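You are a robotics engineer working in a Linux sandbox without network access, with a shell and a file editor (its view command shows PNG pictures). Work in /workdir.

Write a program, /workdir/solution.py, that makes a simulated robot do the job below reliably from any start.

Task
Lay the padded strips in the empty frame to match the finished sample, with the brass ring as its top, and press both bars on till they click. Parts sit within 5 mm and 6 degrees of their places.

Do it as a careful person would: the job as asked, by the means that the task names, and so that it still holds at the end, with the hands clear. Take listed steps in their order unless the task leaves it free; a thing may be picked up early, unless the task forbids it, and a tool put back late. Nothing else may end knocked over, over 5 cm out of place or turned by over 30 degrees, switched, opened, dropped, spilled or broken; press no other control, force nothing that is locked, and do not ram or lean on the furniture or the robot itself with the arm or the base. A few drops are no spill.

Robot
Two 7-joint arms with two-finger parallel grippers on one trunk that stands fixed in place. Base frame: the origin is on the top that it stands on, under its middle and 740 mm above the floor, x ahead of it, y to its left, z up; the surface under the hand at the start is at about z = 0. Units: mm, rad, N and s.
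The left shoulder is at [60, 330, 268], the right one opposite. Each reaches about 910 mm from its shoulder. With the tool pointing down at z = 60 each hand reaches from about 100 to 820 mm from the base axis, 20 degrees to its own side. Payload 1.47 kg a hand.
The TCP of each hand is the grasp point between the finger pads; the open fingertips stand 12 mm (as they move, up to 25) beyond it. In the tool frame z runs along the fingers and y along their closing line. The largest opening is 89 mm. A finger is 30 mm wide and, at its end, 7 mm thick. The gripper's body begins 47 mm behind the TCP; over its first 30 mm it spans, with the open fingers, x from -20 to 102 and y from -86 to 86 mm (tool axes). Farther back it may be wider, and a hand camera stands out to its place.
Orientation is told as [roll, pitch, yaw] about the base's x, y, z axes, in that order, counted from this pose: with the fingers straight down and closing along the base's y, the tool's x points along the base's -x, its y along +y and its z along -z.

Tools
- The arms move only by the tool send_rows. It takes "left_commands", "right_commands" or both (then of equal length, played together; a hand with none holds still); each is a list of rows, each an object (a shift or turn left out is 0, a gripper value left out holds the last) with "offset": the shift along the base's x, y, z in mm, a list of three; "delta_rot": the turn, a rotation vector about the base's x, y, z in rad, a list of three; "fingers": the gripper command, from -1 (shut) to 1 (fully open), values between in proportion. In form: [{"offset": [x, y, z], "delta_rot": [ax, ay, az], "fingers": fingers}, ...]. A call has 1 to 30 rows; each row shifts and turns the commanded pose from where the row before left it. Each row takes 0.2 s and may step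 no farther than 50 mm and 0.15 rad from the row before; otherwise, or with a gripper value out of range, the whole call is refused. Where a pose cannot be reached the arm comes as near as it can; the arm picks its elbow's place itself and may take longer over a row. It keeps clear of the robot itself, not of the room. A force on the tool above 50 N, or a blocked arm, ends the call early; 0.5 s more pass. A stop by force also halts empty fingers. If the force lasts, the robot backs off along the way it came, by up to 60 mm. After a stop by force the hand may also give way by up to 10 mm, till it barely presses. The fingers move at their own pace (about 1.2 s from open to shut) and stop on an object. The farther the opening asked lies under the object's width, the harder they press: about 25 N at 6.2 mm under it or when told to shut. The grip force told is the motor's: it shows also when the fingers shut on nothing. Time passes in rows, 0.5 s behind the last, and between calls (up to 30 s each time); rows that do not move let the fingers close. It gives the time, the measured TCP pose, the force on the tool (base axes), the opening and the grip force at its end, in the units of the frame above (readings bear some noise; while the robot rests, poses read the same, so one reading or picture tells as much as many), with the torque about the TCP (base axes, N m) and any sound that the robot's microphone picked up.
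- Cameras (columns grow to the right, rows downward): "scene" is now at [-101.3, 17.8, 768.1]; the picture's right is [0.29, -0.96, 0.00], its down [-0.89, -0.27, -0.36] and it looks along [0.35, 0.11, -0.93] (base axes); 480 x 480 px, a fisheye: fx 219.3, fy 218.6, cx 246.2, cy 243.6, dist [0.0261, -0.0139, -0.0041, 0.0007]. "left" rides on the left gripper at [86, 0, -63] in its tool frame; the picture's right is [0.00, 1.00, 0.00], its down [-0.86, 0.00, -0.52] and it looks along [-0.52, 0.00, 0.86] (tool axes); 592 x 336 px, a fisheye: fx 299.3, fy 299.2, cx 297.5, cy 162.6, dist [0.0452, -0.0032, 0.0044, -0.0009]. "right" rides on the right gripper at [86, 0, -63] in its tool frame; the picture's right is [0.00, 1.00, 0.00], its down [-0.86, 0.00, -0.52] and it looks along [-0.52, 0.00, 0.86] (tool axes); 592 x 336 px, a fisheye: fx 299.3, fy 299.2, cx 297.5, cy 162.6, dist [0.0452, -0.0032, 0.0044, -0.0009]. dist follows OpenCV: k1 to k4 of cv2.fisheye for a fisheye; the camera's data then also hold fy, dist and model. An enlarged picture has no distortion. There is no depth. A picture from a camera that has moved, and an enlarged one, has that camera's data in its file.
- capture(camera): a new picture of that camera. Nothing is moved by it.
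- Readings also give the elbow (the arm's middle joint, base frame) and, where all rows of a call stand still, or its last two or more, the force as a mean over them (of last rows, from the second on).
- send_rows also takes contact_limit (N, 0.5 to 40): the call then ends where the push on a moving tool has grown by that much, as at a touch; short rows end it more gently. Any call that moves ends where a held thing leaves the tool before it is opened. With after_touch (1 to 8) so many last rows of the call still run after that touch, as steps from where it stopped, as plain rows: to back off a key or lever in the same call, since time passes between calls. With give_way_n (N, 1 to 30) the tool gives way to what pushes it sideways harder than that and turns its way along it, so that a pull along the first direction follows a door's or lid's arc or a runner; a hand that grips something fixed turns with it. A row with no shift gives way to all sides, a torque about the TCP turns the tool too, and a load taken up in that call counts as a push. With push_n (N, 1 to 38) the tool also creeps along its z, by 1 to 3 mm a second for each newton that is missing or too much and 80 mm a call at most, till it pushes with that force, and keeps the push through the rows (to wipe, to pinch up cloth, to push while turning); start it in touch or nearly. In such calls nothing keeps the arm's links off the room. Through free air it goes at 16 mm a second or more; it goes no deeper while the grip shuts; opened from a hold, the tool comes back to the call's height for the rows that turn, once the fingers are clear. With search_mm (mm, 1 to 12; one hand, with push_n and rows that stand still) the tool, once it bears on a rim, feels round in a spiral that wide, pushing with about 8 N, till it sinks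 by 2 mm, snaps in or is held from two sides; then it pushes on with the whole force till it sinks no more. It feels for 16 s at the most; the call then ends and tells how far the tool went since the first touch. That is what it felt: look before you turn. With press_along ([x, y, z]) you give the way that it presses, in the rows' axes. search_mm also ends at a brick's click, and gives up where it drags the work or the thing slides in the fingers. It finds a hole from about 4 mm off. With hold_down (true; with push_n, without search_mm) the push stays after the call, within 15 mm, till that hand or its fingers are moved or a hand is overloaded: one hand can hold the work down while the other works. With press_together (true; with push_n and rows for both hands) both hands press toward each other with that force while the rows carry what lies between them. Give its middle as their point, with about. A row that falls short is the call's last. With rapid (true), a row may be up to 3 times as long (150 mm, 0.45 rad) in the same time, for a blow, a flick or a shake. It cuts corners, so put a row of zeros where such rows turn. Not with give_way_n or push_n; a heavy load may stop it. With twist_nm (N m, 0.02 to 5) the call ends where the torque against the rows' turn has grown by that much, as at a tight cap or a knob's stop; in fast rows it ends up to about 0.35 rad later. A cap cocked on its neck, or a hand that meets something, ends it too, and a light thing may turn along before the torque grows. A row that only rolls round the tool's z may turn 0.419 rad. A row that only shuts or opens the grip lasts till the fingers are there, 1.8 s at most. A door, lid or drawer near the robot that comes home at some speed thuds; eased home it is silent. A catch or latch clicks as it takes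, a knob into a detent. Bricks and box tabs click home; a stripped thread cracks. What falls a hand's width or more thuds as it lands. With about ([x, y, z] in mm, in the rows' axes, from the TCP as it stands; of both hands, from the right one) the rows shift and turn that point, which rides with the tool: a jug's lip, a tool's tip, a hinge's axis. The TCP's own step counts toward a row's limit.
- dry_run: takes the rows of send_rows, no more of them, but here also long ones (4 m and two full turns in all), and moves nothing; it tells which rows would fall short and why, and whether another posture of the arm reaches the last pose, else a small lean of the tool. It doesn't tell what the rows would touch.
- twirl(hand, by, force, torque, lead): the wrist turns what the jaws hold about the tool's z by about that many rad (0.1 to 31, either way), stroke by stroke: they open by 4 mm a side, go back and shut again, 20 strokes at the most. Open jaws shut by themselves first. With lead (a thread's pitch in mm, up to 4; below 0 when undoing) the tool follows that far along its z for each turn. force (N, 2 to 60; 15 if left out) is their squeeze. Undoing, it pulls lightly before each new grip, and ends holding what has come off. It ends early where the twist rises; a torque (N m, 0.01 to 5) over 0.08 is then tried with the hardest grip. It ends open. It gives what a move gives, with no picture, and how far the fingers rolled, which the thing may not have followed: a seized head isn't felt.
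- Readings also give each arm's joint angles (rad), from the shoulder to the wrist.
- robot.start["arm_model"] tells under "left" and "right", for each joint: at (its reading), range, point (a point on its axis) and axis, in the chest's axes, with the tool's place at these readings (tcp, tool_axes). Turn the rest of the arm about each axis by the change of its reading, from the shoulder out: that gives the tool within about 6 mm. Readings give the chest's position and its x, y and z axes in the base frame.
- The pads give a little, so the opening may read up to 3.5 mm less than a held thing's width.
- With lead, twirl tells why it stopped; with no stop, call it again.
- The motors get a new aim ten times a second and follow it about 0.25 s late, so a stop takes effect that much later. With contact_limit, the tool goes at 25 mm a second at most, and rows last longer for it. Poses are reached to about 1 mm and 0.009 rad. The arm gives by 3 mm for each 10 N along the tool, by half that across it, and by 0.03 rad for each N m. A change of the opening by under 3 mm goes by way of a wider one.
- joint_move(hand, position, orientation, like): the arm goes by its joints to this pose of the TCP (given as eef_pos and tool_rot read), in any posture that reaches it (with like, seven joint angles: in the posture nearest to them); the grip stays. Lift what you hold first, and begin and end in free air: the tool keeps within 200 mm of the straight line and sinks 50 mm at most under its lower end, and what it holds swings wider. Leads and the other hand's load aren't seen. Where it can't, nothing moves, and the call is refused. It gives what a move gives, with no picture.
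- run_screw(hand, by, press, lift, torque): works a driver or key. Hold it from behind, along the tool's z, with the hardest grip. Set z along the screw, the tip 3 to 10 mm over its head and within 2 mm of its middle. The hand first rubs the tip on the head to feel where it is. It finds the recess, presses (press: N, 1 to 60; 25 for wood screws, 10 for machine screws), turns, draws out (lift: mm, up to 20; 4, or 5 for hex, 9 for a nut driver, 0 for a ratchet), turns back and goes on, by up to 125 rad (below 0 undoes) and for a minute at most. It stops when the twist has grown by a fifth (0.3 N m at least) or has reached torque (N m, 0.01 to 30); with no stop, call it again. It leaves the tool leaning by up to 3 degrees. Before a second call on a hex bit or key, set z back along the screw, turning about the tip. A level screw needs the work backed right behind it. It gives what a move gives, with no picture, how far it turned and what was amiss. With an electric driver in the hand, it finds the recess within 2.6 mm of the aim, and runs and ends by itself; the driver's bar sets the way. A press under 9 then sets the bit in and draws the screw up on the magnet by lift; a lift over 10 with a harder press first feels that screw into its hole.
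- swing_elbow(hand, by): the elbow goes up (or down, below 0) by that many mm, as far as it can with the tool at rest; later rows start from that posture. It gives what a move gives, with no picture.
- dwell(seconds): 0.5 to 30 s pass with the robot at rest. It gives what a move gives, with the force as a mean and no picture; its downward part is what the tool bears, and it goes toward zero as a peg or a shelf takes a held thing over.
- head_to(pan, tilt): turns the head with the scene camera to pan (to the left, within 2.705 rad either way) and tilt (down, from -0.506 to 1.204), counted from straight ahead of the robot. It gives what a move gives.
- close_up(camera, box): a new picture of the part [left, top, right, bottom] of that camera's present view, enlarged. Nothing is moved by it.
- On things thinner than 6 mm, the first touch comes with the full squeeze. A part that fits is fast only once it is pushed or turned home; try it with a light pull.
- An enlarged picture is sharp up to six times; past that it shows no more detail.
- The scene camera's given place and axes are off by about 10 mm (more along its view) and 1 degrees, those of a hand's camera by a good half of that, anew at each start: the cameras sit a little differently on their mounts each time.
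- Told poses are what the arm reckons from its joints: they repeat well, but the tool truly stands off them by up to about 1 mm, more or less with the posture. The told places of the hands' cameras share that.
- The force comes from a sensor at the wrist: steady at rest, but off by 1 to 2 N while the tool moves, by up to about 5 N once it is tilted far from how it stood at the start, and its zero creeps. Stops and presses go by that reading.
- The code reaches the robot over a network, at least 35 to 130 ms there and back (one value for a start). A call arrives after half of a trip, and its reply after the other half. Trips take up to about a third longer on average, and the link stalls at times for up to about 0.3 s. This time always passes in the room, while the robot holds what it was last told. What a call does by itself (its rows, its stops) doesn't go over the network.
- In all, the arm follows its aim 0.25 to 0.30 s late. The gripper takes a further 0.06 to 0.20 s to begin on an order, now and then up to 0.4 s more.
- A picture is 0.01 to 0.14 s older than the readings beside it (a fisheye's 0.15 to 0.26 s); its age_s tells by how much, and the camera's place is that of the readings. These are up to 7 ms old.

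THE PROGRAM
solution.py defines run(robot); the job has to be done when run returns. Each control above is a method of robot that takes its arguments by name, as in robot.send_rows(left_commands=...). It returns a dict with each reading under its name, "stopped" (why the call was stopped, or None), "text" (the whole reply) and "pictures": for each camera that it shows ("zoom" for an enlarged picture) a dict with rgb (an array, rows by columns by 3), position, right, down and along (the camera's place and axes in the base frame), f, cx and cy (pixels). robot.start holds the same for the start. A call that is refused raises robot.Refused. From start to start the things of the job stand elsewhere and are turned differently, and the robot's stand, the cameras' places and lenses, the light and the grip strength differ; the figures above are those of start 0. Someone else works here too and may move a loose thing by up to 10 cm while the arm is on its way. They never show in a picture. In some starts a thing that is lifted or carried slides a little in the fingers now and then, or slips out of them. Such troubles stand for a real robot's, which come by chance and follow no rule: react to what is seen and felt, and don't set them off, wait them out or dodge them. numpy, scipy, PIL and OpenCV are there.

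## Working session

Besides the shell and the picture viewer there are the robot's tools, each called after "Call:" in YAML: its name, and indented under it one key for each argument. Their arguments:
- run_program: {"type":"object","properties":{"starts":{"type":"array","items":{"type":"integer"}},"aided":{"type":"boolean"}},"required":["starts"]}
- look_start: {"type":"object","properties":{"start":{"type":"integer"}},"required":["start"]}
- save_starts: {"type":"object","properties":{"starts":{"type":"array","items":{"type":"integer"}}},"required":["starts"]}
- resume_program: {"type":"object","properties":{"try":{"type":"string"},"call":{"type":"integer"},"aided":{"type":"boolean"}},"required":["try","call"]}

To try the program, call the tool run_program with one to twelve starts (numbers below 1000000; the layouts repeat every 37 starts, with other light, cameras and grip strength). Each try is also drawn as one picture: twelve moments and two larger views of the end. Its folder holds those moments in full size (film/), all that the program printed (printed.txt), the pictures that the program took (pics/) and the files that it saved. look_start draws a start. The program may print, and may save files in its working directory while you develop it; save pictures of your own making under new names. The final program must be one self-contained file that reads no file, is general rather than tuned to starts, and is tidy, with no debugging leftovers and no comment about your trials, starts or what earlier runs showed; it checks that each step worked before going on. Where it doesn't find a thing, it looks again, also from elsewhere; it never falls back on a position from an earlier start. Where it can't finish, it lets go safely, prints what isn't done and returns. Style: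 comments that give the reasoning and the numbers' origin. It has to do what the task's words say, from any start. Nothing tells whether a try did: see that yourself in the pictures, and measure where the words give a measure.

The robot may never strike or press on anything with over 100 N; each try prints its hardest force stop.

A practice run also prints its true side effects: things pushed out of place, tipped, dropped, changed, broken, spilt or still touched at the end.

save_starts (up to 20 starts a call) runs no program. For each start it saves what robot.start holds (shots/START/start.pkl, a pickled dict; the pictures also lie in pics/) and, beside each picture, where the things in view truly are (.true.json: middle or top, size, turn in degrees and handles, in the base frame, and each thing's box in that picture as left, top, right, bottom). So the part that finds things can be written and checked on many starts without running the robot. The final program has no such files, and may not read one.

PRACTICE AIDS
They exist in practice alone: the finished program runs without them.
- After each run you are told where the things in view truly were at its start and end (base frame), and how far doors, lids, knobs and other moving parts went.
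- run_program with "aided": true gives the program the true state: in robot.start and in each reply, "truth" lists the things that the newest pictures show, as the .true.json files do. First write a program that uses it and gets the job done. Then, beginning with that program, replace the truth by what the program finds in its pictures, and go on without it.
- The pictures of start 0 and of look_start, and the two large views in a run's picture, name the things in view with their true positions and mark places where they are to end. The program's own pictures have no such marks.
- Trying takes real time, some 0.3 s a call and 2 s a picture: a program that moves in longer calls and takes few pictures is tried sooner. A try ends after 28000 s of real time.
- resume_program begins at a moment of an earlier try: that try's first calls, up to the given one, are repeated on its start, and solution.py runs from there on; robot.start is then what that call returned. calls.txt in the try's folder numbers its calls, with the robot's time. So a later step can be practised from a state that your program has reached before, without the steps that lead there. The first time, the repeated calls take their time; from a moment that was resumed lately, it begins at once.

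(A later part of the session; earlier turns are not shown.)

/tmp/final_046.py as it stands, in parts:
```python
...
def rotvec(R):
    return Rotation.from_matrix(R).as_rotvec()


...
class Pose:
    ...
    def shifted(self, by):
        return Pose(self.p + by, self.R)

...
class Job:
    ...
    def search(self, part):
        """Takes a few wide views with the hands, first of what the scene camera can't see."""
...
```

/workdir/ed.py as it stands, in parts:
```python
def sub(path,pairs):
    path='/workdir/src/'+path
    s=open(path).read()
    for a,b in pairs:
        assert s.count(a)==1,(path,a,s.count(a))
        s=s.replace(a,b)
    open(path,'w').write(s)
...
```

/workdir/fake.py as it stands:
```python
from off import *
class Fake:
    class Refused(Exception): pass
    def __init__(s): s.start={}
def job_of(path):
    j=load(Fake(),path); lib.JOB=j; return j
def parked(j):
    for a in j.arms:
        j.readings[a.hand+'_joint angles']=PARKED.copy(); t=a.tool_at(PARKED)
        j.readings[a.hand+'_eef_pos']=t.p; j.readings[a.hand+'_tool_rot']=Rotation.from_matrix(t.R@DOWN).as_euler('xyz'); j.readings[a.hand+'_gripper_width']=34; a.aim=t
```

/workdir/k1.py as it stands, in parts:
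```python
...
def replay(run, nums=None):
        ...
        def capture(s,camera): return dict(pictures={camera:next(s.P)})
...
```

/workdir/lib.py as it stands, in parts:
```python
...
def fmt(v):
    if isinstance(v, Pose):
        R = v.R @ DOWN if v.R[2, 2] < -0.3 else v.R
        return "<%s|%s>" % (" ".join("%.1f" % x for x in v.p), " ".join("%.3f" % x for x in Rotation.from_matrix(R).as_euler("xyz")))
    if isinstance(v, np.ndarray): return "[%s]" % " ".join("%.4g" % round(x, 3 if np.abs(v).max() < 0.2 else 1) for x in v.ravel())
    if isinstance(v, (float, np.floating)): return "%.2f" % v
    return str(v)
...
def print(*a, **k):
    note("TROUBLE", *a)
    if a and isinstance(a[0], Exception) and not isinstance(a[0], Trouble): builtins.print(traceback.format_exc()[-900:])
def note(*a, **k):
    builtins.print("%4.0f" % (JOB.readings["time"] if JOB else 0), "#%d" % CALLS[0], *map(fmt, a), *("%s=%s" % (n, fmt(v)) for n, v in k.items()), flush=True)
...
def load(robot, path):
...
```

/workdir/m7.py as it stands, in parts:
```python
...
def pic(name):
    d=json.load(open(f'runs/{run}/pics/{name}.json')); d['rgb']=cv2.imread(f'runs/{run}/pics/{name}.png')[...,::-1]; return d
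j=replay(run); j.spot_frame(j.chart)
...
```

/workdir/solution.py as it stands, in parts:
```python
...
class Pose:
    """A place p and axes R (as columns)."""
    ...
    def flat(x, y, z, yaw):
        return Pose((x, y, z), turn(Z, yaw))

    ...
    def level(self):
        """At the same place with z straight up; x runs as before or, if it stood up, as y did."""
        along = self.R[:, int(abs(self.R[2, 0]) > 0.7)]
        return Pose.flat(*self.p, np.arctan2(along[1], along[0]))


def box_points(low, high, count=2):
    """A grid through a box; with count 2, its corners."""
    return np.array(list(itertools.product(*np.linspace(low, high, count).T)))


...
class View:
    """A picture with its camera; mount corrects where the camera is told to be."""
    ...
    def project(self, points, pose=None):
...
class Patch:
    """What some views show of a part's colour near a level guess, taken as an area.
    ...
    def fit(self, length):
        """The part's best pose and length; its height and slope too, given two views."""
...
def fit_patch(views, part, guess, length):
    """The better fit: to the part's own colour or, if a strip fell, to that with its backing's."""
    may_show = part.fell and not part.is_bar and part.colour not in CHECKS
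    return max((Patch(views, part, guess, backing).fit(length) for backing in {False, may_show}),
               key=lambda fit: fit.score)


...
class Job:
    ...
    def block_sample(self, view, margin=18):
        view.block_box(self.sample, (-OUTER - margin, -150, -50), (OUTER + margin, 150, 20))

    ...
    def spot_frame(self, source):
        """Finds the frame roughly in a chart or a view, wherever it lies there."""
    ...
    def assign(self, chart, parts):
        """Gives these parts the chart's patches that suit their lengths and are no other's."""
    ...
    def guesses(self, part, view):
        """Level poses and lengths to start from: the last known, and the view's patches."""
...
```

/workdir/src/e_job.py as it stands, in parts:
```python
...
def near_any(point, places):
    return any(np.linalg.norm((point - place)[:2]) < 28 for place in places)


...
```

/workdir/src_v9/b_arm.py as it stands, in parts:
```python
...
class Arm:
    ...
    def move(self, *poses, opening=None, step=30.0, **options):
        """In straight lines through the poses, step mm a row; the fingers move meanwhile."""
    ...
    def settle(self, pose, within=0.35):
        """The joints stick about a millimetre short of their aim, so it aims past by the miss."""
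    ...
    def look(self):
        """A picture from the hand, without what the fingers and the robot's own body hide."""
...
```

View /workdir/v/a.png

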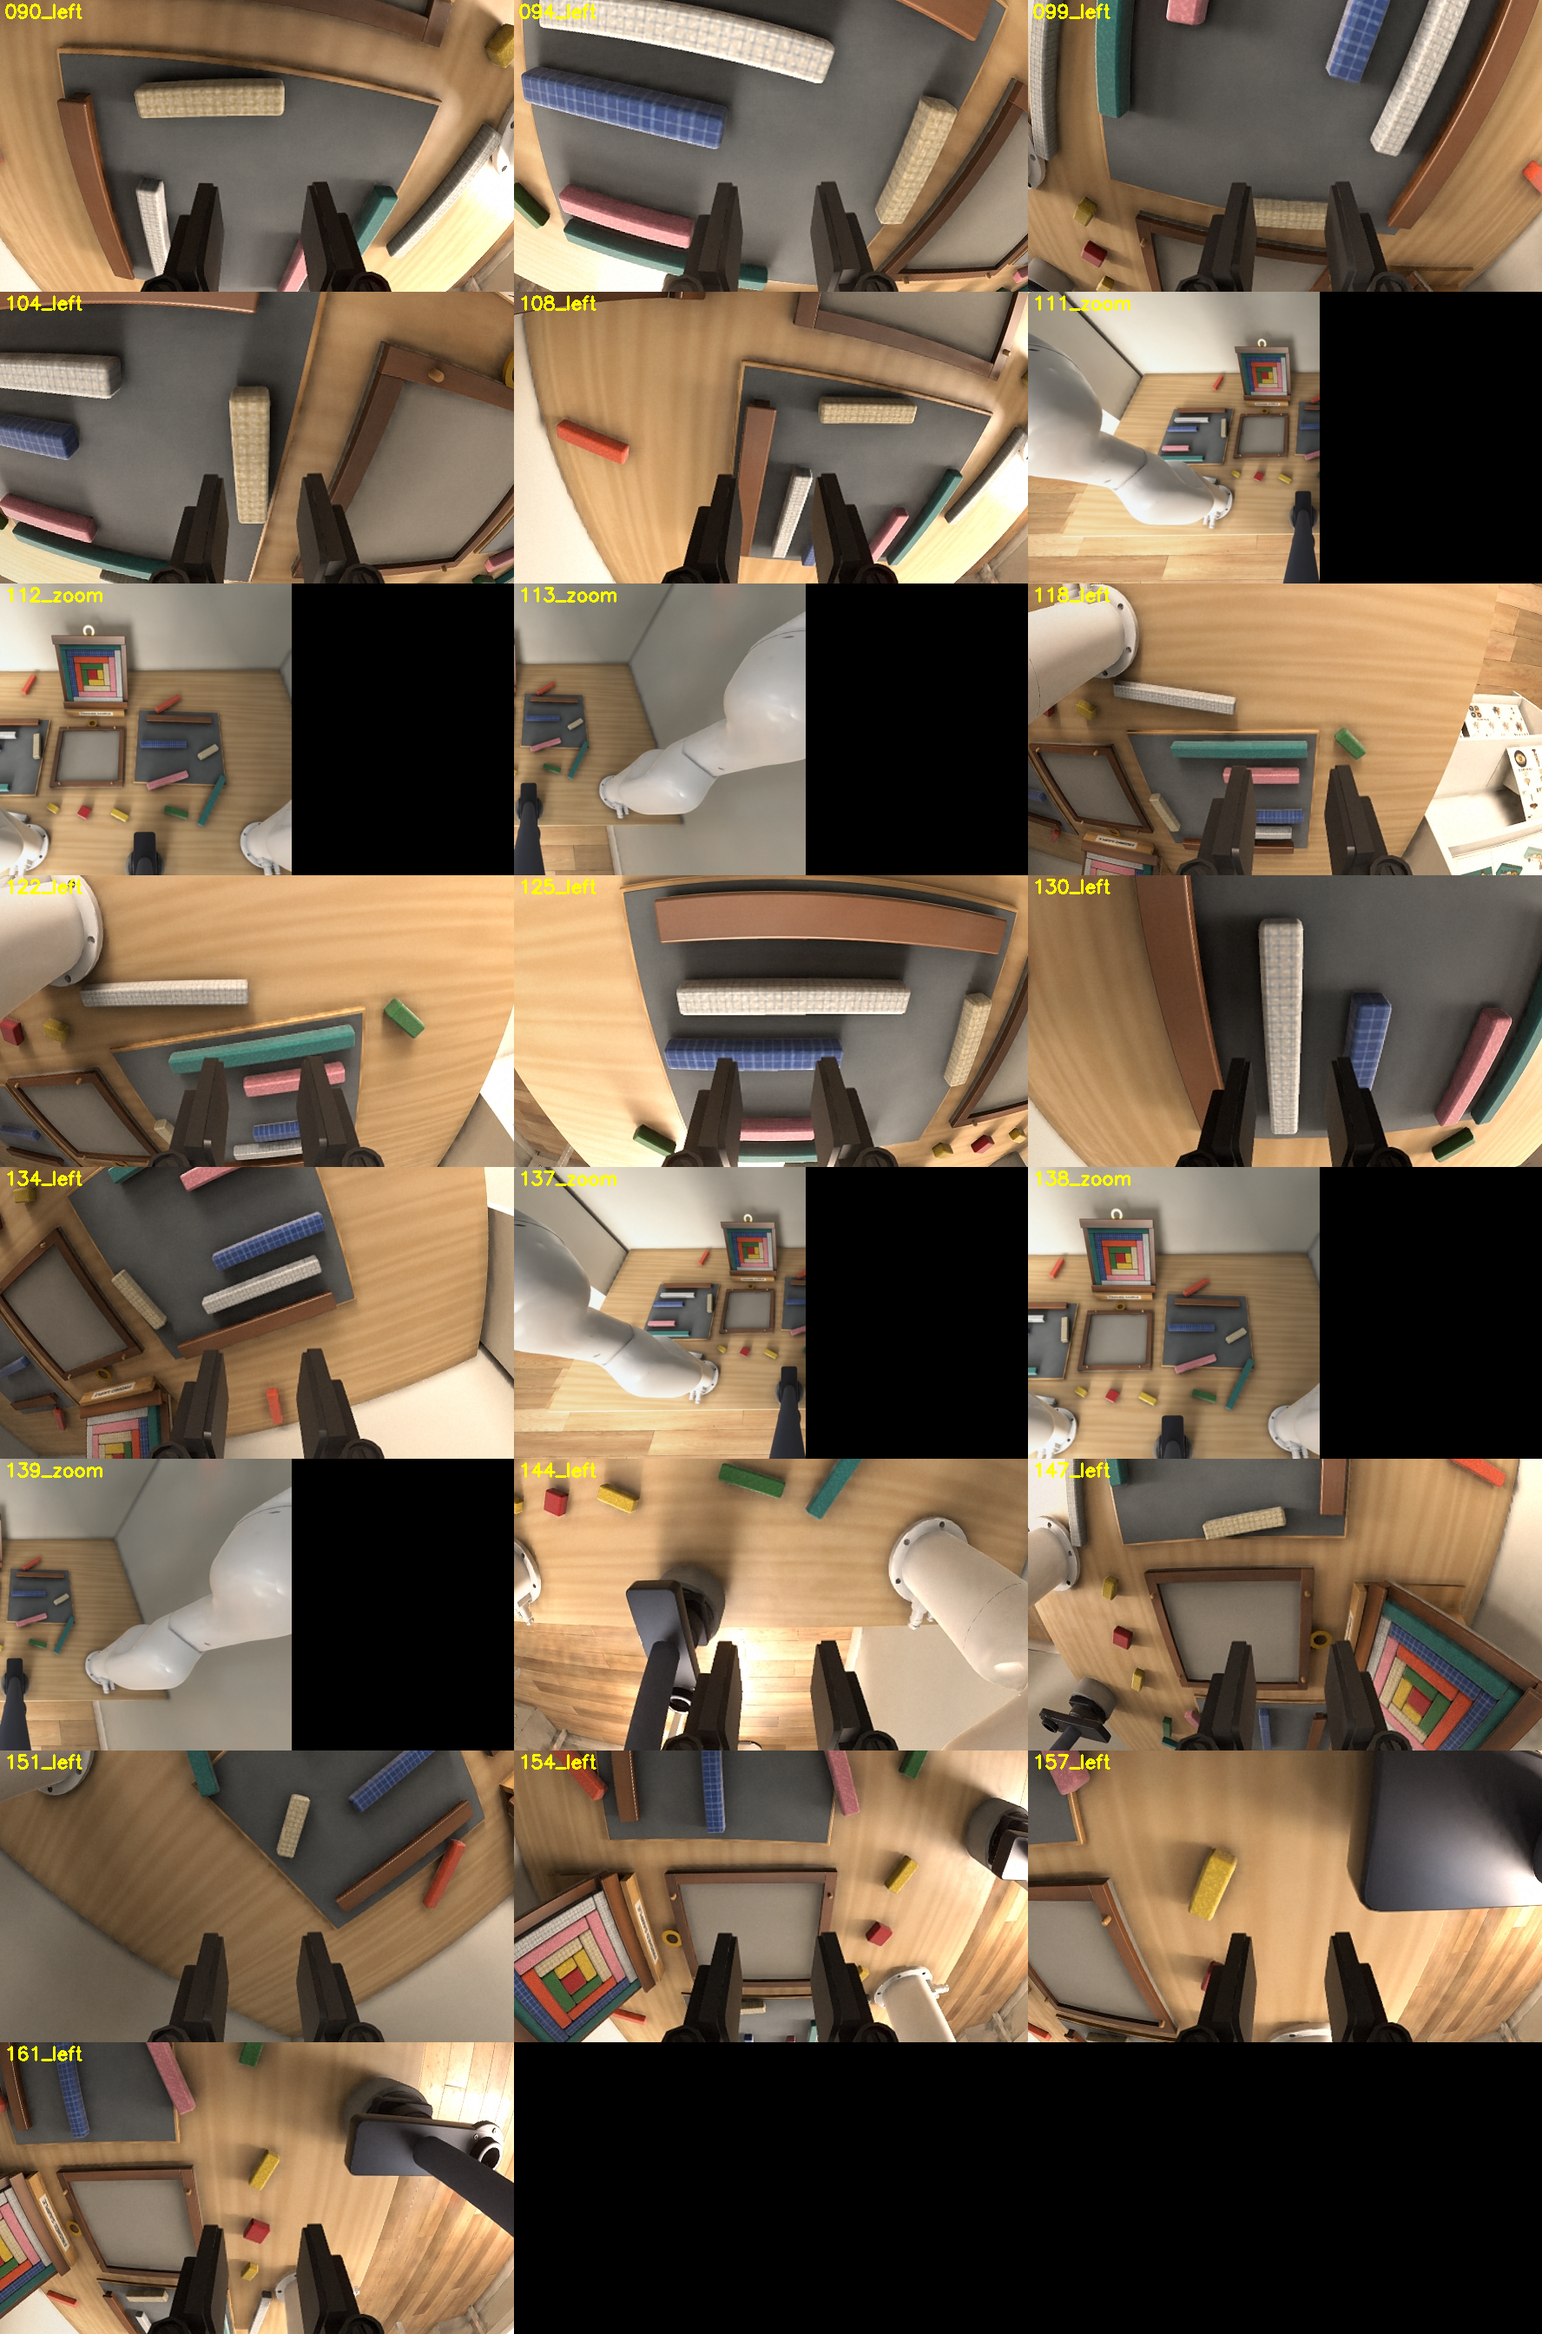

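```bash
cd /workdir && sed -n 868,1003p solution.py; cat > m8.py <<'E'
from k1 import *
import json
run=sys.argv[1]
def pic(name):
    d=json.load(open(f'runs/{run}/pics/{name}.json')); d['rgb']=cv2.imread(f'runs/{run}/pics/{name}.png')[...,::-1]; return d
j=replay(run); j.spot_frame(j.chart)
j.assign(j.chart,j.parts)
part=[p for p in j.parts if str(p).startswith('the white piece of 172')][0]
part.pose=Pose.flat(149.8,420.4,13,1.385)
v=View(pic('122_left')); j.block_sample(v)
for pose,length in j.guesses(part,v):
    f=fit_patch([v],part,pose,length); print(fmt(pose),round(length),'->',fmt(f.pose),round(f.length,1),round(f.score,2),f.ends)
s=Silhouette if 'Silhouette' in dir() else None
E
OMP_NUM_THREADS=1 python3 m8.py 046_start237; grep -n "    def look" -A22 solution.py | head -40
```

```text
    An outline tells little about how a part is rolled, and the pads don't quite square it.
    A bar's is the less sure, as its stem can't be told from the shadow under its cap.
    """
    pose = fit.pose
    own_up = max([X, -X] + [roll[2] for roll in part.rolls], key=lambda up: up @ pose.R[2])
    up, normal = np.abs(own_up).argmax(), pose.R @ own_up
    roll, height = (0.32, 6) if part.is_bar else (0.22, 4.5)
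    # With one end on a tray it would rise by the tray's height or more over its length.
    rise = 0 if up == 0 else abs(pose.R[2, 0]) * part.size[0]
    if normal[2] < np.cos(roll) or rise > 0.55 * TRAY:
        return fit
    R, upward = Rotation.align_vectors([Z], [normal])[0].as_matrix() @ pose.R, np.arange(3) == up
    spread = (*np.where(upward, 0.2, 3), *np.where(upward, 0.05, 0.002))
    best = (0.7 * fit.score, fit)
    for guess in (part.resting(*pose.p[:2], R, ground) for ground in grounds):
        if abs(guess.p[2] - pose.p[2]) < height:
            flat = fit_part(views, part, guess, spread, (2.5, 1.5))
            flat.pose.p[2] = guess.p[2]
            best = max(best, (flat.score, flat), key=lambda b: b[0])
    return best[1]


class Patch:
    """What some views show of a part's colour near a level guess, taken as an area.

    Edges are exact, but a shadow or a tray's rim passes for one. An area is not so easily
    mistaken, so it finds the part and its length, and the edges only finish the fit.
    """

    def __init__(self, views, part, guess, with_backing):
        self.views, self.part, self.guess, self.with_backing = views, part, guess, with_backing
        self.maps = [np.dstack([self.likeness(view), view.clear]) for view in views]
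        self.random = np.random.default_rng(0)

    def likeness(self, view):
        """From 1 to -1, how much each pixel is like what has the part's colour near the guess."""
        part, guess = self.part, self.guess
        inner, outer, near = (view.covered(guess(box_points(-part.half - by, part.half + by, 5)))
                              for by in ((4, 4, 0), (25, 20, 0), (45, 30, 0)))
        named, inner, clear = classify(view.colour[near]), inner[near], view.clear[near]
        # Round a grey backing a fifteenth or more is cloth; round the grey felt none is.
        cloth = (named[part.colour] * clear) @ inner > 0.02 * clear @ inner
        pale = part.colour in CHECKS or (self.with_backing and cloth)
        own = inner * sum(named[name] for name in {part.colour, *(CHECKS if pale else ())})
        like = np.full(near.shape, -1, np.float32)
        like[near] = 2 * own_share(view.colour[near], own * clear, (outer[near] - own) * clear) - 1
        # What is hidden speaks against it a little, so that a fit ends where the view does.
        like[view.clear == 0] = -0.1
        return cv2.GaussianBlur(like, (0, 0), 0.5 * view.pixels_per_mm(guess.p))

    def weigh(self, p, R, length):
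        """For many poses and lengths: the area that agrees, that in view, its agreement."""
        p, R, stretch = (a.astype(np.float32) for a in (p, R, length[:, None] / self.part.size[0]))
        sums, turned = 0, R.transpose(0, 2, 1)
        for view, image in zip(self.views, self.maps):
            points, normals, _ = self.part.skin
            facing = (unit((view.pose.p - p[0]) @ R[0] - points) * normals).sum(1) > -0.25
            points, normals, areas = (a[facing] for a in self.part.skin)
            areas = areas * np.where(np.abs(normals[:, 0]) > 0.7, 1, stretch)
            points = points * np.where(X > 0, stretch, 1)[:, None] @ turned + p[:, None]
            normals, rays = normals @ turned, view.pose.p.astype(np.float32) - points
            # Areas count as they show in the picture, or coming nearer would cost nothing.
            areas = (areas * np.maximum((unit(rays) * normals).sum(-1), 0)
                     * ((view.pose.p[2] - self.guess.p[2]) / rays[..., 2]) ** 2)
            like, clear = np.moveaxis(sample(image, view.project(points)), -1, 0)
            # The top must have the colour; a side may lie in deep shade or be the backing.
            must = np.clip((normals[..., 2] - 0.3) / 0.55, 0.1, 1)
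            terms = [np.maximum(like, like * must), clear * must, clear * must * like]
            sums = sums + (areas * terms).sum(-1)
        return sums

    def climb(self, fit, spread, rounds):
        """Improves a fit by drawing ever closer round the best quarter of 48 random changes.

        spread is that of the shifts and turns in level axes, and of the length.
        """
        level, mean, scatter = fit.pose.level().R, np.zeros(7), 0.5 * np.eye(7)

        def changed(x):
            x = x * spread
            return (fit.pose.p + x[:, :3] @ level.T,
                    Rotation.from_rotvec(x[:, 3:6] @ level.T).as_matrix() @ fit.pose.R,
                    np.maximum(fit.length + x[:, 6], 10))

        weights = np.log(12.5 / np.arange(1, 13))
        weights /= weights.sum()
        area = self.weigh(*changed(mean[None]))[1, 0] + 1
        for _ in range(rounds):
            z = self.random.standard_normal((24, 7))
            x = mean + np.vstack([0 * z[:1], z, -z]) @ np.linalg.cholesky(scatter).T
            value = self.weigh(*changed(x))[0] / area - 0.003 * (x ** 2).sum(1)
            steps = x[np.argsort(-value)[:12]] - mean
            mean = mean + weights @ steps
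            scatter = 0.25 * scatter + 0.75 * (steps.T * weights) @ steps + 1e-9 * np.eye(7)
        p, R, length = changed(mean[None])
        agreeing, in_view, agreement = self.weigh(p, R, length)[:, 0]
        return agreeing, Fit(Pose(p[0], R[0]), length[0], agreement / (in_view + 1))

    def fit(self, length):
        """The part's best pose and length; its height and slope too, given two views."""
        part, lever = self.part, max(self.part.half[0], 25)
        shapes = [np.eye(3)]
        if part.size[0] < 40:
            # So short a piece shows its direction poorly, and may as well stand on an edge.
            shapes += [turn(Y, np.pi / 2)] * (part.fell or part.is_square)
            shapes = [turn(Z, k * np.pi / 4) @ R for R in shapes for k in range(4)]
        starts = [Fit(self.guess @ Pose(R=R), length) for R in shapes]

        def slack(fit):
            """The next strip is 20 mm longer; a length that stands upright can't be told."""
            return not part.is_square and abs(fit.pose.R[2, 0]) < 0.7

        fit = max((self.climb(start, (8, 5, 0, 0, 0, 6 / lever, 12 * slack(start)), 6)
                   for start in starts), key=lambda found: found[0])[1]
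        depth, stretch = len(self.views) > 1, 8 * slack(fit)
        if part.is_bar:
            # Bars are all of one length, but the rails have their colour and would add to it.
            fit.length, stretch = part.size[0], 0
        fit = self.climb(fit, (5, 4, 7 * depth, 0, 6 / lever * depth, 3 / lever, stretch), 12)[1]
        # An end counts as seen where a view shows what lies just beyond it.
        beyond = box_points((fit.length / 2 + 2, -4, 4), (fit.length / 2 + 8, 4, 4))
        seen = [any(view.shows(view.project(fit.pose(beyond * (side, 1, 1)))).all()
                    for view in self.views) for side in (1, -1)]
        fit.ends = np.where(seen, 1, -1)
        hidden = 0 if all(seen) else max(0, part.size[0] - fit.length)
        fit.pose = fit.pose @ Pose(X * hidden * (fit.ends[1] - fit.ends[0]) / 4)
        fit.length += hidden
        return fit


def fit_patch(views, part, guess, length):
    """The better fit: to the part's own colour or, if a strip fell, to that with its backing's."""
    may_show = part.fell and not part.is_bar and part.colour not in CHECKS
    return max((Patch(views, part, guess, backing).fit(length) for backing in {False, may_show}),
               key=lambda fit: fit.score)
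<149.8 420.4 13.0|0.000 0.000 1.385> 172 -> <151.9 433.6 13.0|0.000 0.000 1.383> 155.9 0.76 [1 1]
<149.3 421.0 13.0|0.000 0.000 1.388> 177 -> <151.9 433.6 13.0|0.000 0.000 1.383> 155.8 0.76 [1 1]
580:    def look(self):
581-        """A picture from the hand, without what the fingers and the robot's own body hide."""
582-        # A picture is up to 0.26 s old, so the arm must have stood still for that long.
583-        self.call("dwell", seconds=0.5)
584-        view = View(self.robot.capture(camera=self.hand)["pictures"][self.hand], self.mount)
585-        y, tip = self.opening / 2, fingertip(self.opening)
586-        for s, (x, thick, back) in itertools.product((1, -1), ((16, 9, -1), (16, 19, 16),
587-                                                               (18, 30, 36), (20, 45, 52))):
588-            view.block_box(self.pose, (-x, s * (y - 0.5), -45), (x, s * (y + thick), tip - back))
589-        body = np.vstack([POLE, self.foot, self.column, self.other.foot, self.other.column])
590-        view.block_balls(body[:, :3], body[:, 3])
591-        return view
592-
593-# ---------------------------------------------------------------------------- seeing
594-
595-# Colours as log(R/G), log(B/G) and log G, less those of the table's wood in the same picture:
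596-# that takes out each camera's cast and exposure. Measured on the parts' upper faces.
597-CLOTHS = {"red": (0.78, 0.30, -0.77), "orange": (0.61, -0.03, -0.41), "pink": (0.21, 0.36, -0.12),
598-          "yellow": (-0.02, -0.56, 0.10), "green": (-0.60, -0.13, -0.19),
599-          "teal": (-0.78, 0.29, -0.24), "blue": (-0.40, 0.71, -0.41),
600-          "cream": (-0.12, 0.13, 0.23), "white": (-0.19, 0.29, 0.36)}
601-PALETTE = {**CLOTHS, "brown": (0.08, 0.07, -0.49), "wood": (0, 0, 0), "tray": (-0.22, 0.30, -0.45)}
602-BACKING, SHADED_BACKING = (-0.12, 0.20, 0.0), (-0.07, 0.11)
--
1628:    def look_at_frame(self):
1629-        """Measures the frame with an empty hand."""
1630-        for _ in range(2):
1631-            poses = [self.overlooks(self.frame @ Pose(R=turn(Z, a) @ DOWN))[0]
1632-                     for a in np.arange(4) * np.pi / 2]
1633-            ways = [(np.abs(q - arm.q).max() + 2 * arm.parked, arm, pose) for arm in self.arms
1634-                    for pose, q, gap in zip(poses, *arm.feasible(poses, arm.opening)) if gap > 5]
1635-            if ways:
1636-                _, arm, pose = min(ways, key=lambda way: way[0])
1637-                arm.travel(pose)
1638-                if self.check_frame(arm, arm.look()):
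1639-                    return
1640-        self.survey()
1641-        self.spot_frame(self.chart)
1642-
1643-    def blobs(self, chart, colour):
```

```bash
cd /workdir && cat >> m8.py <<'E'
P=Patch([v],part,part.pose.level(),False)
like=P.maps[0][...,0]
a=v.rgb.astype(np.uint8).copy(); b=np.dstack([((like+1)*127).astype(np.uint8)]*3)
f=P.fit(172.)
for q in v.project(f.pose(box_points((-f.length/2,-10,9),(f.length/2,10,9)))): cv2.circle(a,tuple(int(t) for t in q),2,(255,0,0),-1)
im=np.hstack([a[60:220,40:340],b[60:220,40:340]])
cv2.imwrite('v/a.png',cv2.resize(im,None,fx=3,fy=3)[...,::-1])
E
OMP_NUM_THREADS=1 python3 m8.py 046_start237; grep -n "def own_share" -A22 solution.py; grep -n "^STEPS\|self.foot\b.*=\|self.column.*=" -A2 solution.py
```

```text
<149.8 420.4 13.0|0.000 0.000 1.385> 172 -> <151.9 433.6 13.0|0.000 0.000 1.383> 155.9 0.76 [1 1]
<149.3 421.0 13.0|0.000 0.000 1.388> 177 -> <151.9 433.6 13.0|0.000 0.000 1.383> 155.8 0.76 [1 1]
799:def own_share(colours, own, other):
800-    """For each of the colours, its share among the own pixels against that among the others."""
801-    shape = np.array([64, 64, 32])
802-    bins = np.clip((colours + (1.2, 1.2, 2.4)) / (0.04, 0.04, 0.13), 0, shape - 1)
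803-    bins = np.ravel_multi_index(bins.astype(int).T, shape)
804-
805-    def share(weights):
806-        count = np.bincount(bins, weights, shape.prod()).astype(np.float32).reshape(shape)
807-        return gaussian_filter(count / (count.sum() + 10), 0.75, truncate=3).ravel()[bins]
808-
809-    own, other = share(own), share(other)
810-    return own / (own + other + 2e-5)
811-
812-
813-def own_colours(view, part, pose):
814-    """How much each pixel looks like the inside of the part's outline rather than its surround."""
815-    eye = pose.inv()(view.pose.p)
816-    inside = np.zeros(view.clear.shape, np.uint8)
817-    cv2.fillPoly(inside, [view.project(pose(silhouette(part, eye)[3])).round().astype(np.int32)], 1)
818-    if backing_stands_out(part, eye):
819-        inside[view.covered(pose(box_points(part.foot[0], part.foot[-1], 5)))] = 0
820-    band = max(5.0, 9 * view.pixels_per_mm(pose.p))
821-    away = cv2.distanceTransform(1 - inside, cv2.DIST_L2, 3)
198:        self.foot = box_points((-foot[0], -foot[1], -z), (*foot, self.waist))
199-        core = box_points((radius - x, radius - y, self.waist + radius), self.half - radius)
200-        signs = box_points((-1, -1, -1), (1, 1, 1))
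--
332:        self.column = chain((*self.shoulder[:2], 45), self.shoulder, 50)
333:        self.foot = np.array([(*(self.shoulder * (1, 1, 0) + 50 * turn(Z, a) @ X), 14)
334-                              for a in np.arange(0, 2 * np.pi, np.pi / 8)])
335-        self.other = None
--
1436:STEPS = 24        # allowed for one part; it needs two, and two more each time it is put down
1437-TOP = FLOOR + HIGH
1438-LEANS = (0, 0.3, -0.3, 0.45, -0.45, 0.6, -0.6, 0.85, -0.85)   # of a hand, to get past the robot
```

View /workdir/v/a.png

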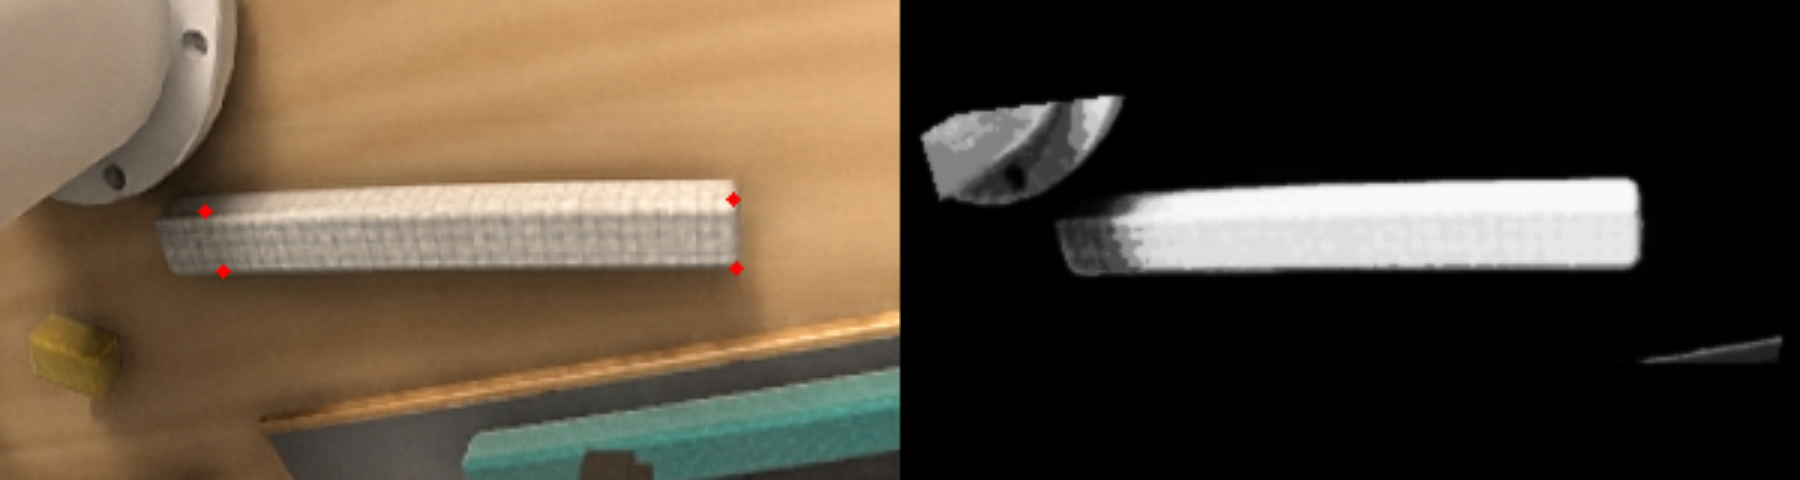

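```bash
cd /workdir && sed -n 615,623p runs/045_start226/calls.txt; cp -r src src_v10; cat > solution.py <<'E'
def run(robot):
    def show(tag, r):
        print(tag, [round(float(v), 1) for v in r["left_eef_pos"]],
              [round(float(v), 1) for v in r["left_ft_force"]], r.get("stopped"))
    show("start", robot.start)
    r = robot.send_rows(left_commands=[{"offset": [0, -1, 0]}] * 4 + [{"offset": [0, 0, 0]}] * 2, push_n=5)
    show("rubbed", r)
    print(r["text"])
    r = robot.send_rows(left_commands=[{"offset": [0, 0, 4]}] * 2)
    show("up", r)
    r = robot.send_rows(left_commands=[{"offset": [0, 0, -2]}] * 9, contact_limit=3)
    show("touch", r)
    r = robot.send_rows(left_commands=[{"offset": [0, 0, 20], "fingers": 0}] * 5)
    robot.dwell(seconds=0.5)
    robot.capture(camera="left")
E
```

```text
615 880.7 s send_rows
616 881.5 s send_rows
617 882.6 s send_rows
618 883.6 s send_rows
619 885.0 s send_rows
620 887.0 s send_rows
621 888.4 s send_rows
622 889.6 s send_rows
623 892.4 s joint_move
```

Call:
resume_program:
  try: "045_start226"
  call: 620

```text
start 226: the program ran to its end; ended at 883 s after 6 calls; force stops 0; side effects: none; picture: runs/047_start226/film.png
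truly, at the start (base frame, mm): patchwork frame middle [359.0, 237.0, 11.0], turned -92.0 degrees; long padded strip middle [245.0, 552.0, 17.0], turned -90.0 degrees; short padded strip middle [186.0, 610.0, 9.0], turned 127.0 degrees; short padded strip middle [193.0, 433.0, 9.0], turned -91.0 degrees; short padded strip middle [419.0, 574.0, 17.0], turned 66.0 degrees; long padded strip middle [341.0, 562.0, 17.0], turned -90.0 degrees; short padded strip middle [152.0, 247.0, 9.0], turned -172.0 degrees; short padded strip middle [654.0, 471.0, 9.0], turned 175.0 degrees; long padded strip middle [117.0, 575.0, 9.0], turned 65.0 degrees; short padded strip middle [539.0, 564.0, 15.0], turned 19.0 degrees; padded square middle [290.0, 555.0, 17.0], turned -65.0 degrees; short padded strip middle [152.0, -163.0, 9.0], turned 99.0 degrees; long padded strip middle [239.0, -268.0, 9.0], turned -42.0 degrees; long padded strip middle [326.0, 53.0, 17.0], turned -4.0 degrees; short padded strip middle [141.0, 92.0, 9.0], turned 6.0 degrees; long padded strip middle [540.0, -42.0, 10.0], turned 102.0 degrees
truly, at the end (base frame, mm): patchwork frame middle [359.0, 237.0, 11.0], turned -92.0 degrees; long padded strip middle [430.0, 232.0, 31.0], turned -92.0 degrees; short padded strip middle [341.0, 211.0, 15.0], turned -1.0 degrees; short padded strip middle [341.0, 171.0, 15.0], turned 178.0 degrees; short padded strip middle [337.0, 293.0, 16.0], turned 179.0 degrees; long padded strip middle [417.0, 283.0, 22.0], turned -162.0 degrees; short padded strip middle [316.0, 269.0, 26.0], turned 164.0 degrees; short padded strip middle [330.0, 299.0, 35.0], turned 4.0 degrees; short padded strip middle [340.0, 151.0, 15.0], turned -2.0 degrees; padded square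 middle [338.0, 236.0, 23.0], turned -91.0 degrees; short padded strip middle [337.0, 323.0, 15.0], turned 178.0 degrees; long padded strip middle [239.0, -268.0, 9.0], turned -42.0 degrees; long padded strip middle [408.0, 234.0, 30.0], turned 89.0 degrees; short padded strip middle [340.0, 190.0, 15.0], turned -2.0 degrees; long padded strip middle [277.0, 231.0, 15.0], turned 88.0 degrees; long padded strip middle [388.0, 235.0, 29.0], turned 89.0 degrees
start [430.3, 235.2, 67.6] [0.1, -0.3, 1.3] stopped in row 9 (left hand): the force on the tool changed by as much as was asked; the commanded pose now lies on the row's line, as far along as the tool got
rubbed [431.2, 231.6, 67.2] [0.2, 1.4, 4.4] None
time: 878.2
left_eef_pos: [431.2, 231.6, 67.2]
left_tool_rot: [0.006, 0.007, -1.606]
left_ft_force: [0.2, 1.4, 4.4]
left_mean force: [0.31, 1.71, 4.34]
left_wrist_torque: [0.1, 0.05, 0.02]
left_gripper_width: 0.0
left_grip_force: 15.1
left_joint angles: [0.192, 0.016, 0.068, 2.557, -0.017, 0.565, 1.812]
left_elbow: [115.0, 315.9, 560.0]
right_eef_pos: [259.3, -125.2, 1099.7]
right_tool_rot: [2.897, 0.979, 0.506]
right_ft_force: [2.3, -0.1, 1.1]
right_mean force: [2.47, -0.15, 1.18]
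right_wrist_torque: [-0.06, -0.09, 0.21]
right_gripper_width: 31.8
right_grip_force: 0.0
right_joint angles: [0.728, -0.105, 0.052, 0.609, 0.03, 0.494, -0.173]
right_elbow: [74.0, -313.8, 565.1]
left joints allow a turn about the tool's z of: [4.712, -1.222]
chest position: [0.0, -0.1, 268.1]
chest axes: [[1.0, 0.0, 0.0001], [0.0, 1.0, 0.0], [-0.0001, 0.0, 1.0]]
head pan, tilt: [0.002, 1.1]
up [430.2, 231.5, 72.8] [0.1, -0.3, 0.4] None
touch [430.6, 231.3, 67.0] [-0.1, -0.3, 1.5] stopped in row 5 (left hand): the force on the tool changed by as much as was asked; the commanded pose now lies on the row's line, as far along as the tool got
```

```bash
cd /workdir && cp /tmp/final_046.py solution.py && python3 - <<'E'
import re,glob,numpy as np
def vec(s): return np.array([float(x) for x in s.split()])
rows=[]
for r in sorted(glob.glob('runs/0[34]*_start*')):
    if int(r[5:8])<36: continue
    try: L=open(r+'/printed.txt').read().splitlines()
    except: continue
    L=[l for l in L if l.strip()]
    for i,l in enumerate(L):
        if ' level <' in l and i+2<len(L) and ' end <' in L[i+1]:
            m=re.search(r'<(.*?)\|(.*?)> want=\[(.*?)\] force=\[(.*?)\]',l); e=re.search(r'<(.*?)\|(.*?)> want=\[(.*?)\] force=\[(.*?)\]',L[i+1])
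            p=re.search(r'high=(\S+)',L[i+2])
            if not(m and e and p): continue
            d=(vec(e[3])-vec(m[3]))[:2]; d/=np.linalg.norm(d)
            name=[x for x in L[max(0,i-25):i] if ' fit ' in x]
            name=name[-1].split(' fit ')[1][:28] if name else ''
            if '192' not in name: continue
            rows.append((r[5:],vec(e[2])[1]>0,round(float((vec(e[4])-vec(m[4]))[:2]@-d),1),round(float((vec(e[3])-vec(e[1]))[:2]@d),1),float(p[1])))
for x in sorted(rows,key=lambda x:(x[1],x[4]>1.5,x[2])): print(x)
E
sed -n 1873,1903p solution.py; grep -n "def cabin" -A22 solution.py
```

```text
('038_start108', np.False_, -1.0, -0.4, -0.2)
('045_start225', np.False_, -0.4, -0.0, -0.2)
('045_start222', np.False_, -0.2, -0.1, -0.3)
('042_start111', np.False_, -0.0, -0.1, 0.0)
('042_start143', np.False_, 0.3, -0.0, 0.3)
('042_start138', np.False_, 0.4, 0.1, 0.0)
('045_start220', np.False_, 0.4, -0.2, 0.2)
('038_start109', np.False_, 0.5, 0.2, -0.2)
('044_start213', np.False_, 0.8, -0.7, 0.0)
('042_start137', np.False_, 1.2, -0.1, 0.0)
('042_start113', np.False_, 1.7, 0.2, 0.0)
('036_start58', np.False_, 1.9, 0.3, 0.3)
('041_start81', np.False_, 2.4, 0.3, 0.2)
('038_start79', np.False_, 2.5, 0.2, 0.1)
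('038_start104', np.False_, 2.8, -0.3, 0.2)
('045_start223', np.False_, 3.0, -0.0, 0.2)
('038_start102', np.False_, 3.1, -0.5, 0.1)
('044_start219', np.False_, 3.3, 0.1, 0.1)
('045_start229', np.False_, 3.9, 0.1, -0.1)
('042_start117', np.True_, -0.3, -0.3, 0.2)
('042_start126', np.True_, -0.2, 0.1, 0.0)
('044_start215', np.True_, -0.1, -0.1, 0.0)
('045_start224', np.True_, -0.1, -0.9, 0.1)
('038_start99', np.True_, -0.0, -0.2, 0.0)
('045_start228', np.True_, 0.0, -0.3, 0.0)
('036_start73', np.True_, 0.1, 0.6, 0.0)
('042_start133', np.True_, 0.1, 0.6, 0.1)
('044_start216', np.True_, 0.1, 0.1, 0.0)
('044_start217', np.True_, 0.1, 0.2, -0.1)
('045_start227', np.True_, 0.1, -1.1, -0.1)
('036_start56', np.True_, 0.2, -0.2, 0.3)
('042_start129', np.True_, 0.2, -0.3, 0.0)
('042_start140', np.True_, 0.2, -0.0, 0.0)
('044_start201', np.True_, 0.2, 0.2, 0.0)
('045_start221', np.True_, 0.2, 0.1, 0.1)
('044_start204', np.True_, 0.3, -0.4, -0.2)
('044_start218', np.True_, 0.3, -0.2, 0.2)
('045_start230', np.True_, 0.3, 0.3, 0.0)
('045_start226', np.True_, 0.4, 0.0, -0.2)
('045_start212', np.True_, 0.5, 0.3, 0.1)
('044_start214', np.True_, 0.7, -0.6, 0.2)
('038_start107', np.True_, 1.2, 0.1, 0.1)
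('044_start203', np.True_, 1.3, -0.2, -0.1)
('042_start117', np.True_, 0.1, -0.4, 4.0)
('044_start123', np.True_, 0.1, 1.2, 3.8)
('045_start226', np.True_, 0.1, -0.1, 3.7)
('044_start218', np.True_, 0.2, 0.7, 3.9)
    def slot_tools(self, part, held):
        """The tool's poses with the part in its place, either way round."""
        return [self.frame @ part.slot @ Pose(R=turn(Z, a)) @ held.inv() for a in (0, np.pi)]

    def overlooks(self, tool):
        """Poses turned like tool whose camera stands just inside the frame's nearest rail."""
        R = straight_down(tool)
        middle = self.frame.p + 32 * R[:, 0] + HOVER * Z
        toward = (tool.p - middle) * (1, 1, 0)
        return [Pose(middle + share * toward, R) for share in (0, 0.4, 0.8)]

    def way_in(self, arm, part, held):
        """A pose to look at the frame from and the pose that lays the part, or None."""
        ways = []
        for tool in self.slot_tools(part, held):
            # It starts above and beside its place, and the same hand presses it afterward.
            start = tool.shifted(Z * 60 + 10 * unit((tool.p - arm.shoulder) * (1, 1, 0)))
            poses = self.overlooks(tool) + [tool, start, tool.shifted(tool.R[:, 0] * held.p[0])]
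            q, gaps = arm.feasible(poses, part.size[1] + 8, NO_LOAD)
            for i in range(3):
                if min(gaps[3:].min(), gaps[i] - 5) > 0:
                    cost = np.abs(q[i] - arm.q).max() + i + max(0, 25 - gaps[3]) / 10
                    ways.append((cost, poses[i], tool))
        return min(ways, key=lambda way: way[0])[1:] if ways else None

    def placers(self, part):
        """The arms that reach the part's place."""
        held = Pose((best_offset(part.half[0]), 0, fingertip(WIDE) + HIGH / 2 - DEPTH), DOWN)
        return [arm for arm in self.arms if self.way_in(arm, part, held)]

    @staticmethod
1338:def cabin():
1339-    """The log cabin's 17 places as (round, x, y, length, runs along x), in laying order.
1340-
1341-    Each round is an L of a short and a long strip; they go round the middle on alternate
1342-    corners. The order works from the corner at (+x, -y) to the opposite one, so that each
1343-    piece can be slid toward +x and -y against others or the rails.
1344-    """
1345-    inward, outward = [], []
1346-    for k in range(4):
1347-        side, off = SQUARE + 2 * WIDE * k, (SQUARE + WIDE) / 2 + WIDE * k
1348-        inward = [(2 * k + 1, WIDE / 2, -off, side + WIDE, True),
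1349-                  (2 * k + 1, off, 0, side, False)] + inward
1350-        outward += [(2 * k + 2, -off, -WIDE / 2, side + WIDE, False),
1351-                    (2 * k + 2, 0, off, side + 2 * WIDE, True)]
1352-    return inward + [(0, 0, 0, SQUARE, True)] + outward
1353-
1354-
1355-# The eight ways in which that pattern can lie in a square: turned and mirrored.
1356-LAYS = [turn(Z, k * np.pi / 2).round() @ mirror
1357-        for mirror in (np.eye(3), np.array([[0, -1, 0], [-1, 0, 0], [0, 0, 1]])) for k in range(4)]
1358-
1359-
1360-def find_sample(view):
```

```bash
cd /workdir && grep -n "arm.move(end, step=2)" -B22 -A12 src/*.py | cut -c1-150 | tail -50; grep -n "def exchange" -A14 src/e_job.py; grep -n "It may have been passed over" -B3 -A5 src/e_job.py; grep -n "searched" src/*.py
```

```text
src/e_job.py-930-        part.misfits += 1
src/e_job.py-931-        if against_rail:
src/e_job.py-932-            # The gap is hardly wider than the strip. The rail is lower than the strips, so this
src/e_job.py-933-            # one is first slid against them over it; then its leading end is dipped, to meet
src/e_job.py-934-            # the end rail while the other end still clears the one opposite.
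src/e_job.py-935-            step = RAIL - FLOOR
src/e_job.py-936-            high = self.lower(grasp, part, start.shifted(Z * step), max(rise - step, 2.5))
src/e_job.py-937-            level = home.shifted(by_along - OVERRUN * across + Z * (step + high))
src/e_job.py-938-            arm.move(level, step=2)
src/e_job.py-939-            arm.settle(level)
src/e_job.py-940-            note("level", arm.pose, want=level.p, force=arm.force)
src/e_job.py-941-            middle = Pose(self.frame(part.slot.p))
src/e_job.py-942-            dip = turn(np.cross(along, Z), DIP / part.half[0])
src/e_job.py-943-            dipped = middle @ Pose(R=dip) @ middle.inv() @ home
src/e_job.py-944-            # It no longer presses on its neighbours, or it would drag the frame along by them.
src/e_job.py-945-            end = dipped.shifted(Z * max(DIP + high - 0.5, self.room_for_tips(grasp, dipped))
src/e_job.py-946-                                 - 2 * OVERRUN * along)
src/e_job.py-947-            lag = (arm.aim.p - arm.pose.p) * (1, 1, 0)
src/e_job.py-948-            end = end.shifted(Z * self.lower(grasp, part, end.shifted(by_along + lag), 0))
src/e_job.py-949-        else:
src/e_job.py-950-            high = self.lower(grasp, part, start, rise)
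src/e_job.py-951-            end = home.shifted(Z * high - OVERRUN * (along + across))
src/e_job.py:952:        arm.move(end, step=2)
src/e_job.py-953-        arm.settle(end)
src/e_job.py-954-        note("end", arm.pose, want=end.p, force=arm.force, turn=rotvec(end.R @ arm.pose.R.T))
src/e_job.py-955-        self.still_held(grasp, part)
src/e_job.py-956-        arm.grip(grasp.width + 7)
src/e_job.py-957-        self.let_go(part, self.frame @ part.slot)
src/e_job.py-958-        self.press_home(arm, part, arm.clicks)
src/e_job.py-959-
src/e_job.py-960-    @staticmethod
src/e_job.py-961-    def lower(grasp, part, floor, height):
src/e_job.py-962-        """Lowers the held part to that height over the pose floor; gives where it is left."""
src/e_job.py-963-        arm = grasp.arm
src/e_job.py-964-        if arm.feel(floor.shifted(Z * height), 3.0):
390:    def exchange(self, part, fit):
391-        """Where what was taken for the part is another strip of its colour, they swap places."""
392-        for other in self.left_over():
393-            if (other is not part and kind(other) == kind(part)
394-                    and abs(other.size[0] - fit.length) < 8):
395-                part.mirages.append(fit.pose.p)
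396-                elsewhere = other.pose and not near_any(other.pose.p, part.mirages)
397-                part.pose = other.pose if elsewhere else None
398-                other.pose, other.mirages = fit.pose, []
399-                raise Trouble(f"what was taken for {part} is {other}")
400-
401-    def find(self, part):
402-        """Looks ever more widely until a hand's view shows the part; gives that view."""
403-        if part.pose is None:
404-            self.resurvey()
289-                        [p for p in self.left_over() if p.pose is None])
290-            if part.pose:
291-                return
292:        # It may have been passed over after all; those places get another and milder look.
293-        part.mirages.clear()
294-        part.doubts += 1
295-        raise Trouble(f"{part} is nowhere to be seen")
296-
297-    def view_for(self, part, arm):
src/a_base.py:181:        self.searched = 1.0    # for each place, the chance that a search there has missed it
src/e_job.py:280:            worth = (sights * likely * part.searched).sum((1, 2)) * free
src/e_job.py:284:            part.searched = part.searched * np.where(sights[i], 0.5, 1)
src/e_job.py:287:            part.searched *= np.where(sights[i] & view.shows(view.project(points)), 0.05, 1)
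src/e_job.py:743:        part.searched, part.facing = 1.0, np.zeros(2)
```

```bash
cd /workdir && cat > /tmp/e.py <<'E'
from ed import *
sub('e_job.py',[
("""        arm.move(end, step=2)
        arm.settle(end)
        note("end", arm.pose, want=end.p, force=arm.force, turn=rotvec(end.R @ arm.pose.R.T))
""","""        # In a tight gap it goes on till the end rail is felt: let go half a millimetre short,
        # its other end would come down on the rail opposite.
        rest = arm.force
        for more in (0, 0.7, 1.4) if against_rail else (0,):
            arm.move(end.shifted(-more * along), step=2)
            arm.settle(end.shifted(-more * along))
            note("end", arm.pose, want=end.p, more=more, felt=(arm.force - rest) @ along, turn=rotvec(end.R @ arm.pose.R.T))
            if (arm.force - rest) @ along > 0.8:
                break
"""),
("""                part.mirages.append(fit.pose.p)
                elsewhere =""","""                if other.pose and near_any(other.pose.p, part.mirages) and part.doubts < 3:
                    # They can't both be the other one; a shadow may have cut the first short.
                    part.mirages = [p for p in part.mirages if not near_any(p, [other.pose.p])]
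                    part.doubts += 1
                part.mirages.append(fit.pose.p)
                elsewhere ="""),
("""milder look.
        part.mirages.clear()
""","""milder look.
        for place in part.mirages:
            part.searched[np.linalg.norm(points - place, axis=-1) < 100] = 1
        part.mirages.clear()
""")])
E
PYTHONPATH=. python3 /tmp/e.py && grep -n "def force" -B1 -A3 src/b_arm.py; grep -n "def near_any" -A3 src/e_job.py; ./final.sh /tmp/try.py && python3 tst.py /tmp/try.py && awk 'length>100' /tmp/try.py; diff /tmp/final_046.py /tmp/try.py; ./build.sh r1.py; python3 -m py_compile solution.py
```

```text
118-    @property
119:    def force(self):
120-        return np.array(self.readings[self.hand + "_ft_force"])
121-
122-    @property
44:def near_any(point, places):
45-    return any(np.linalg.norm((point - place)[:2]) < 28 for place in places)
46-
47-
undefined set()
unused ['_', '__call__', '__init__', '__matmul__', '__str__', 'run']
unused attrs []
1714a1715,1716
>         for place in part.mirages:
>             part.searched[np.linalg.norm(points - place, axis=-1) < 100] = 1
1814a1817,1820
>                 if other.pose and near_any(other.pose.p, part.mirages) and part.doubts < 3:
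>                     # They can't both be the other one; a shadow may have cut the first short.
>                     part.mirages = [p for p in part.mirages if not near_any(p, [other.pose.p])]
>                     part.doubts += 1
2359,2360c2365,2372
<         arm.move(end, step=2)
<         arm.settle(end)
---
>         # In a tight gap it goes on till the end rail is felt: let go half a millimetre short,
>         # its other end would come down on the rail opposite.
>         rest = arm.force
>         for more in (0, 0.7, 1.4) if against_rail else (0,):
>             arm.move(end.shifted(-more * along), step=2)
>             arm.settle(end.shifted(-more * along))
>             if (arm.force - rest) @ along > 0.8:
>                 break
```

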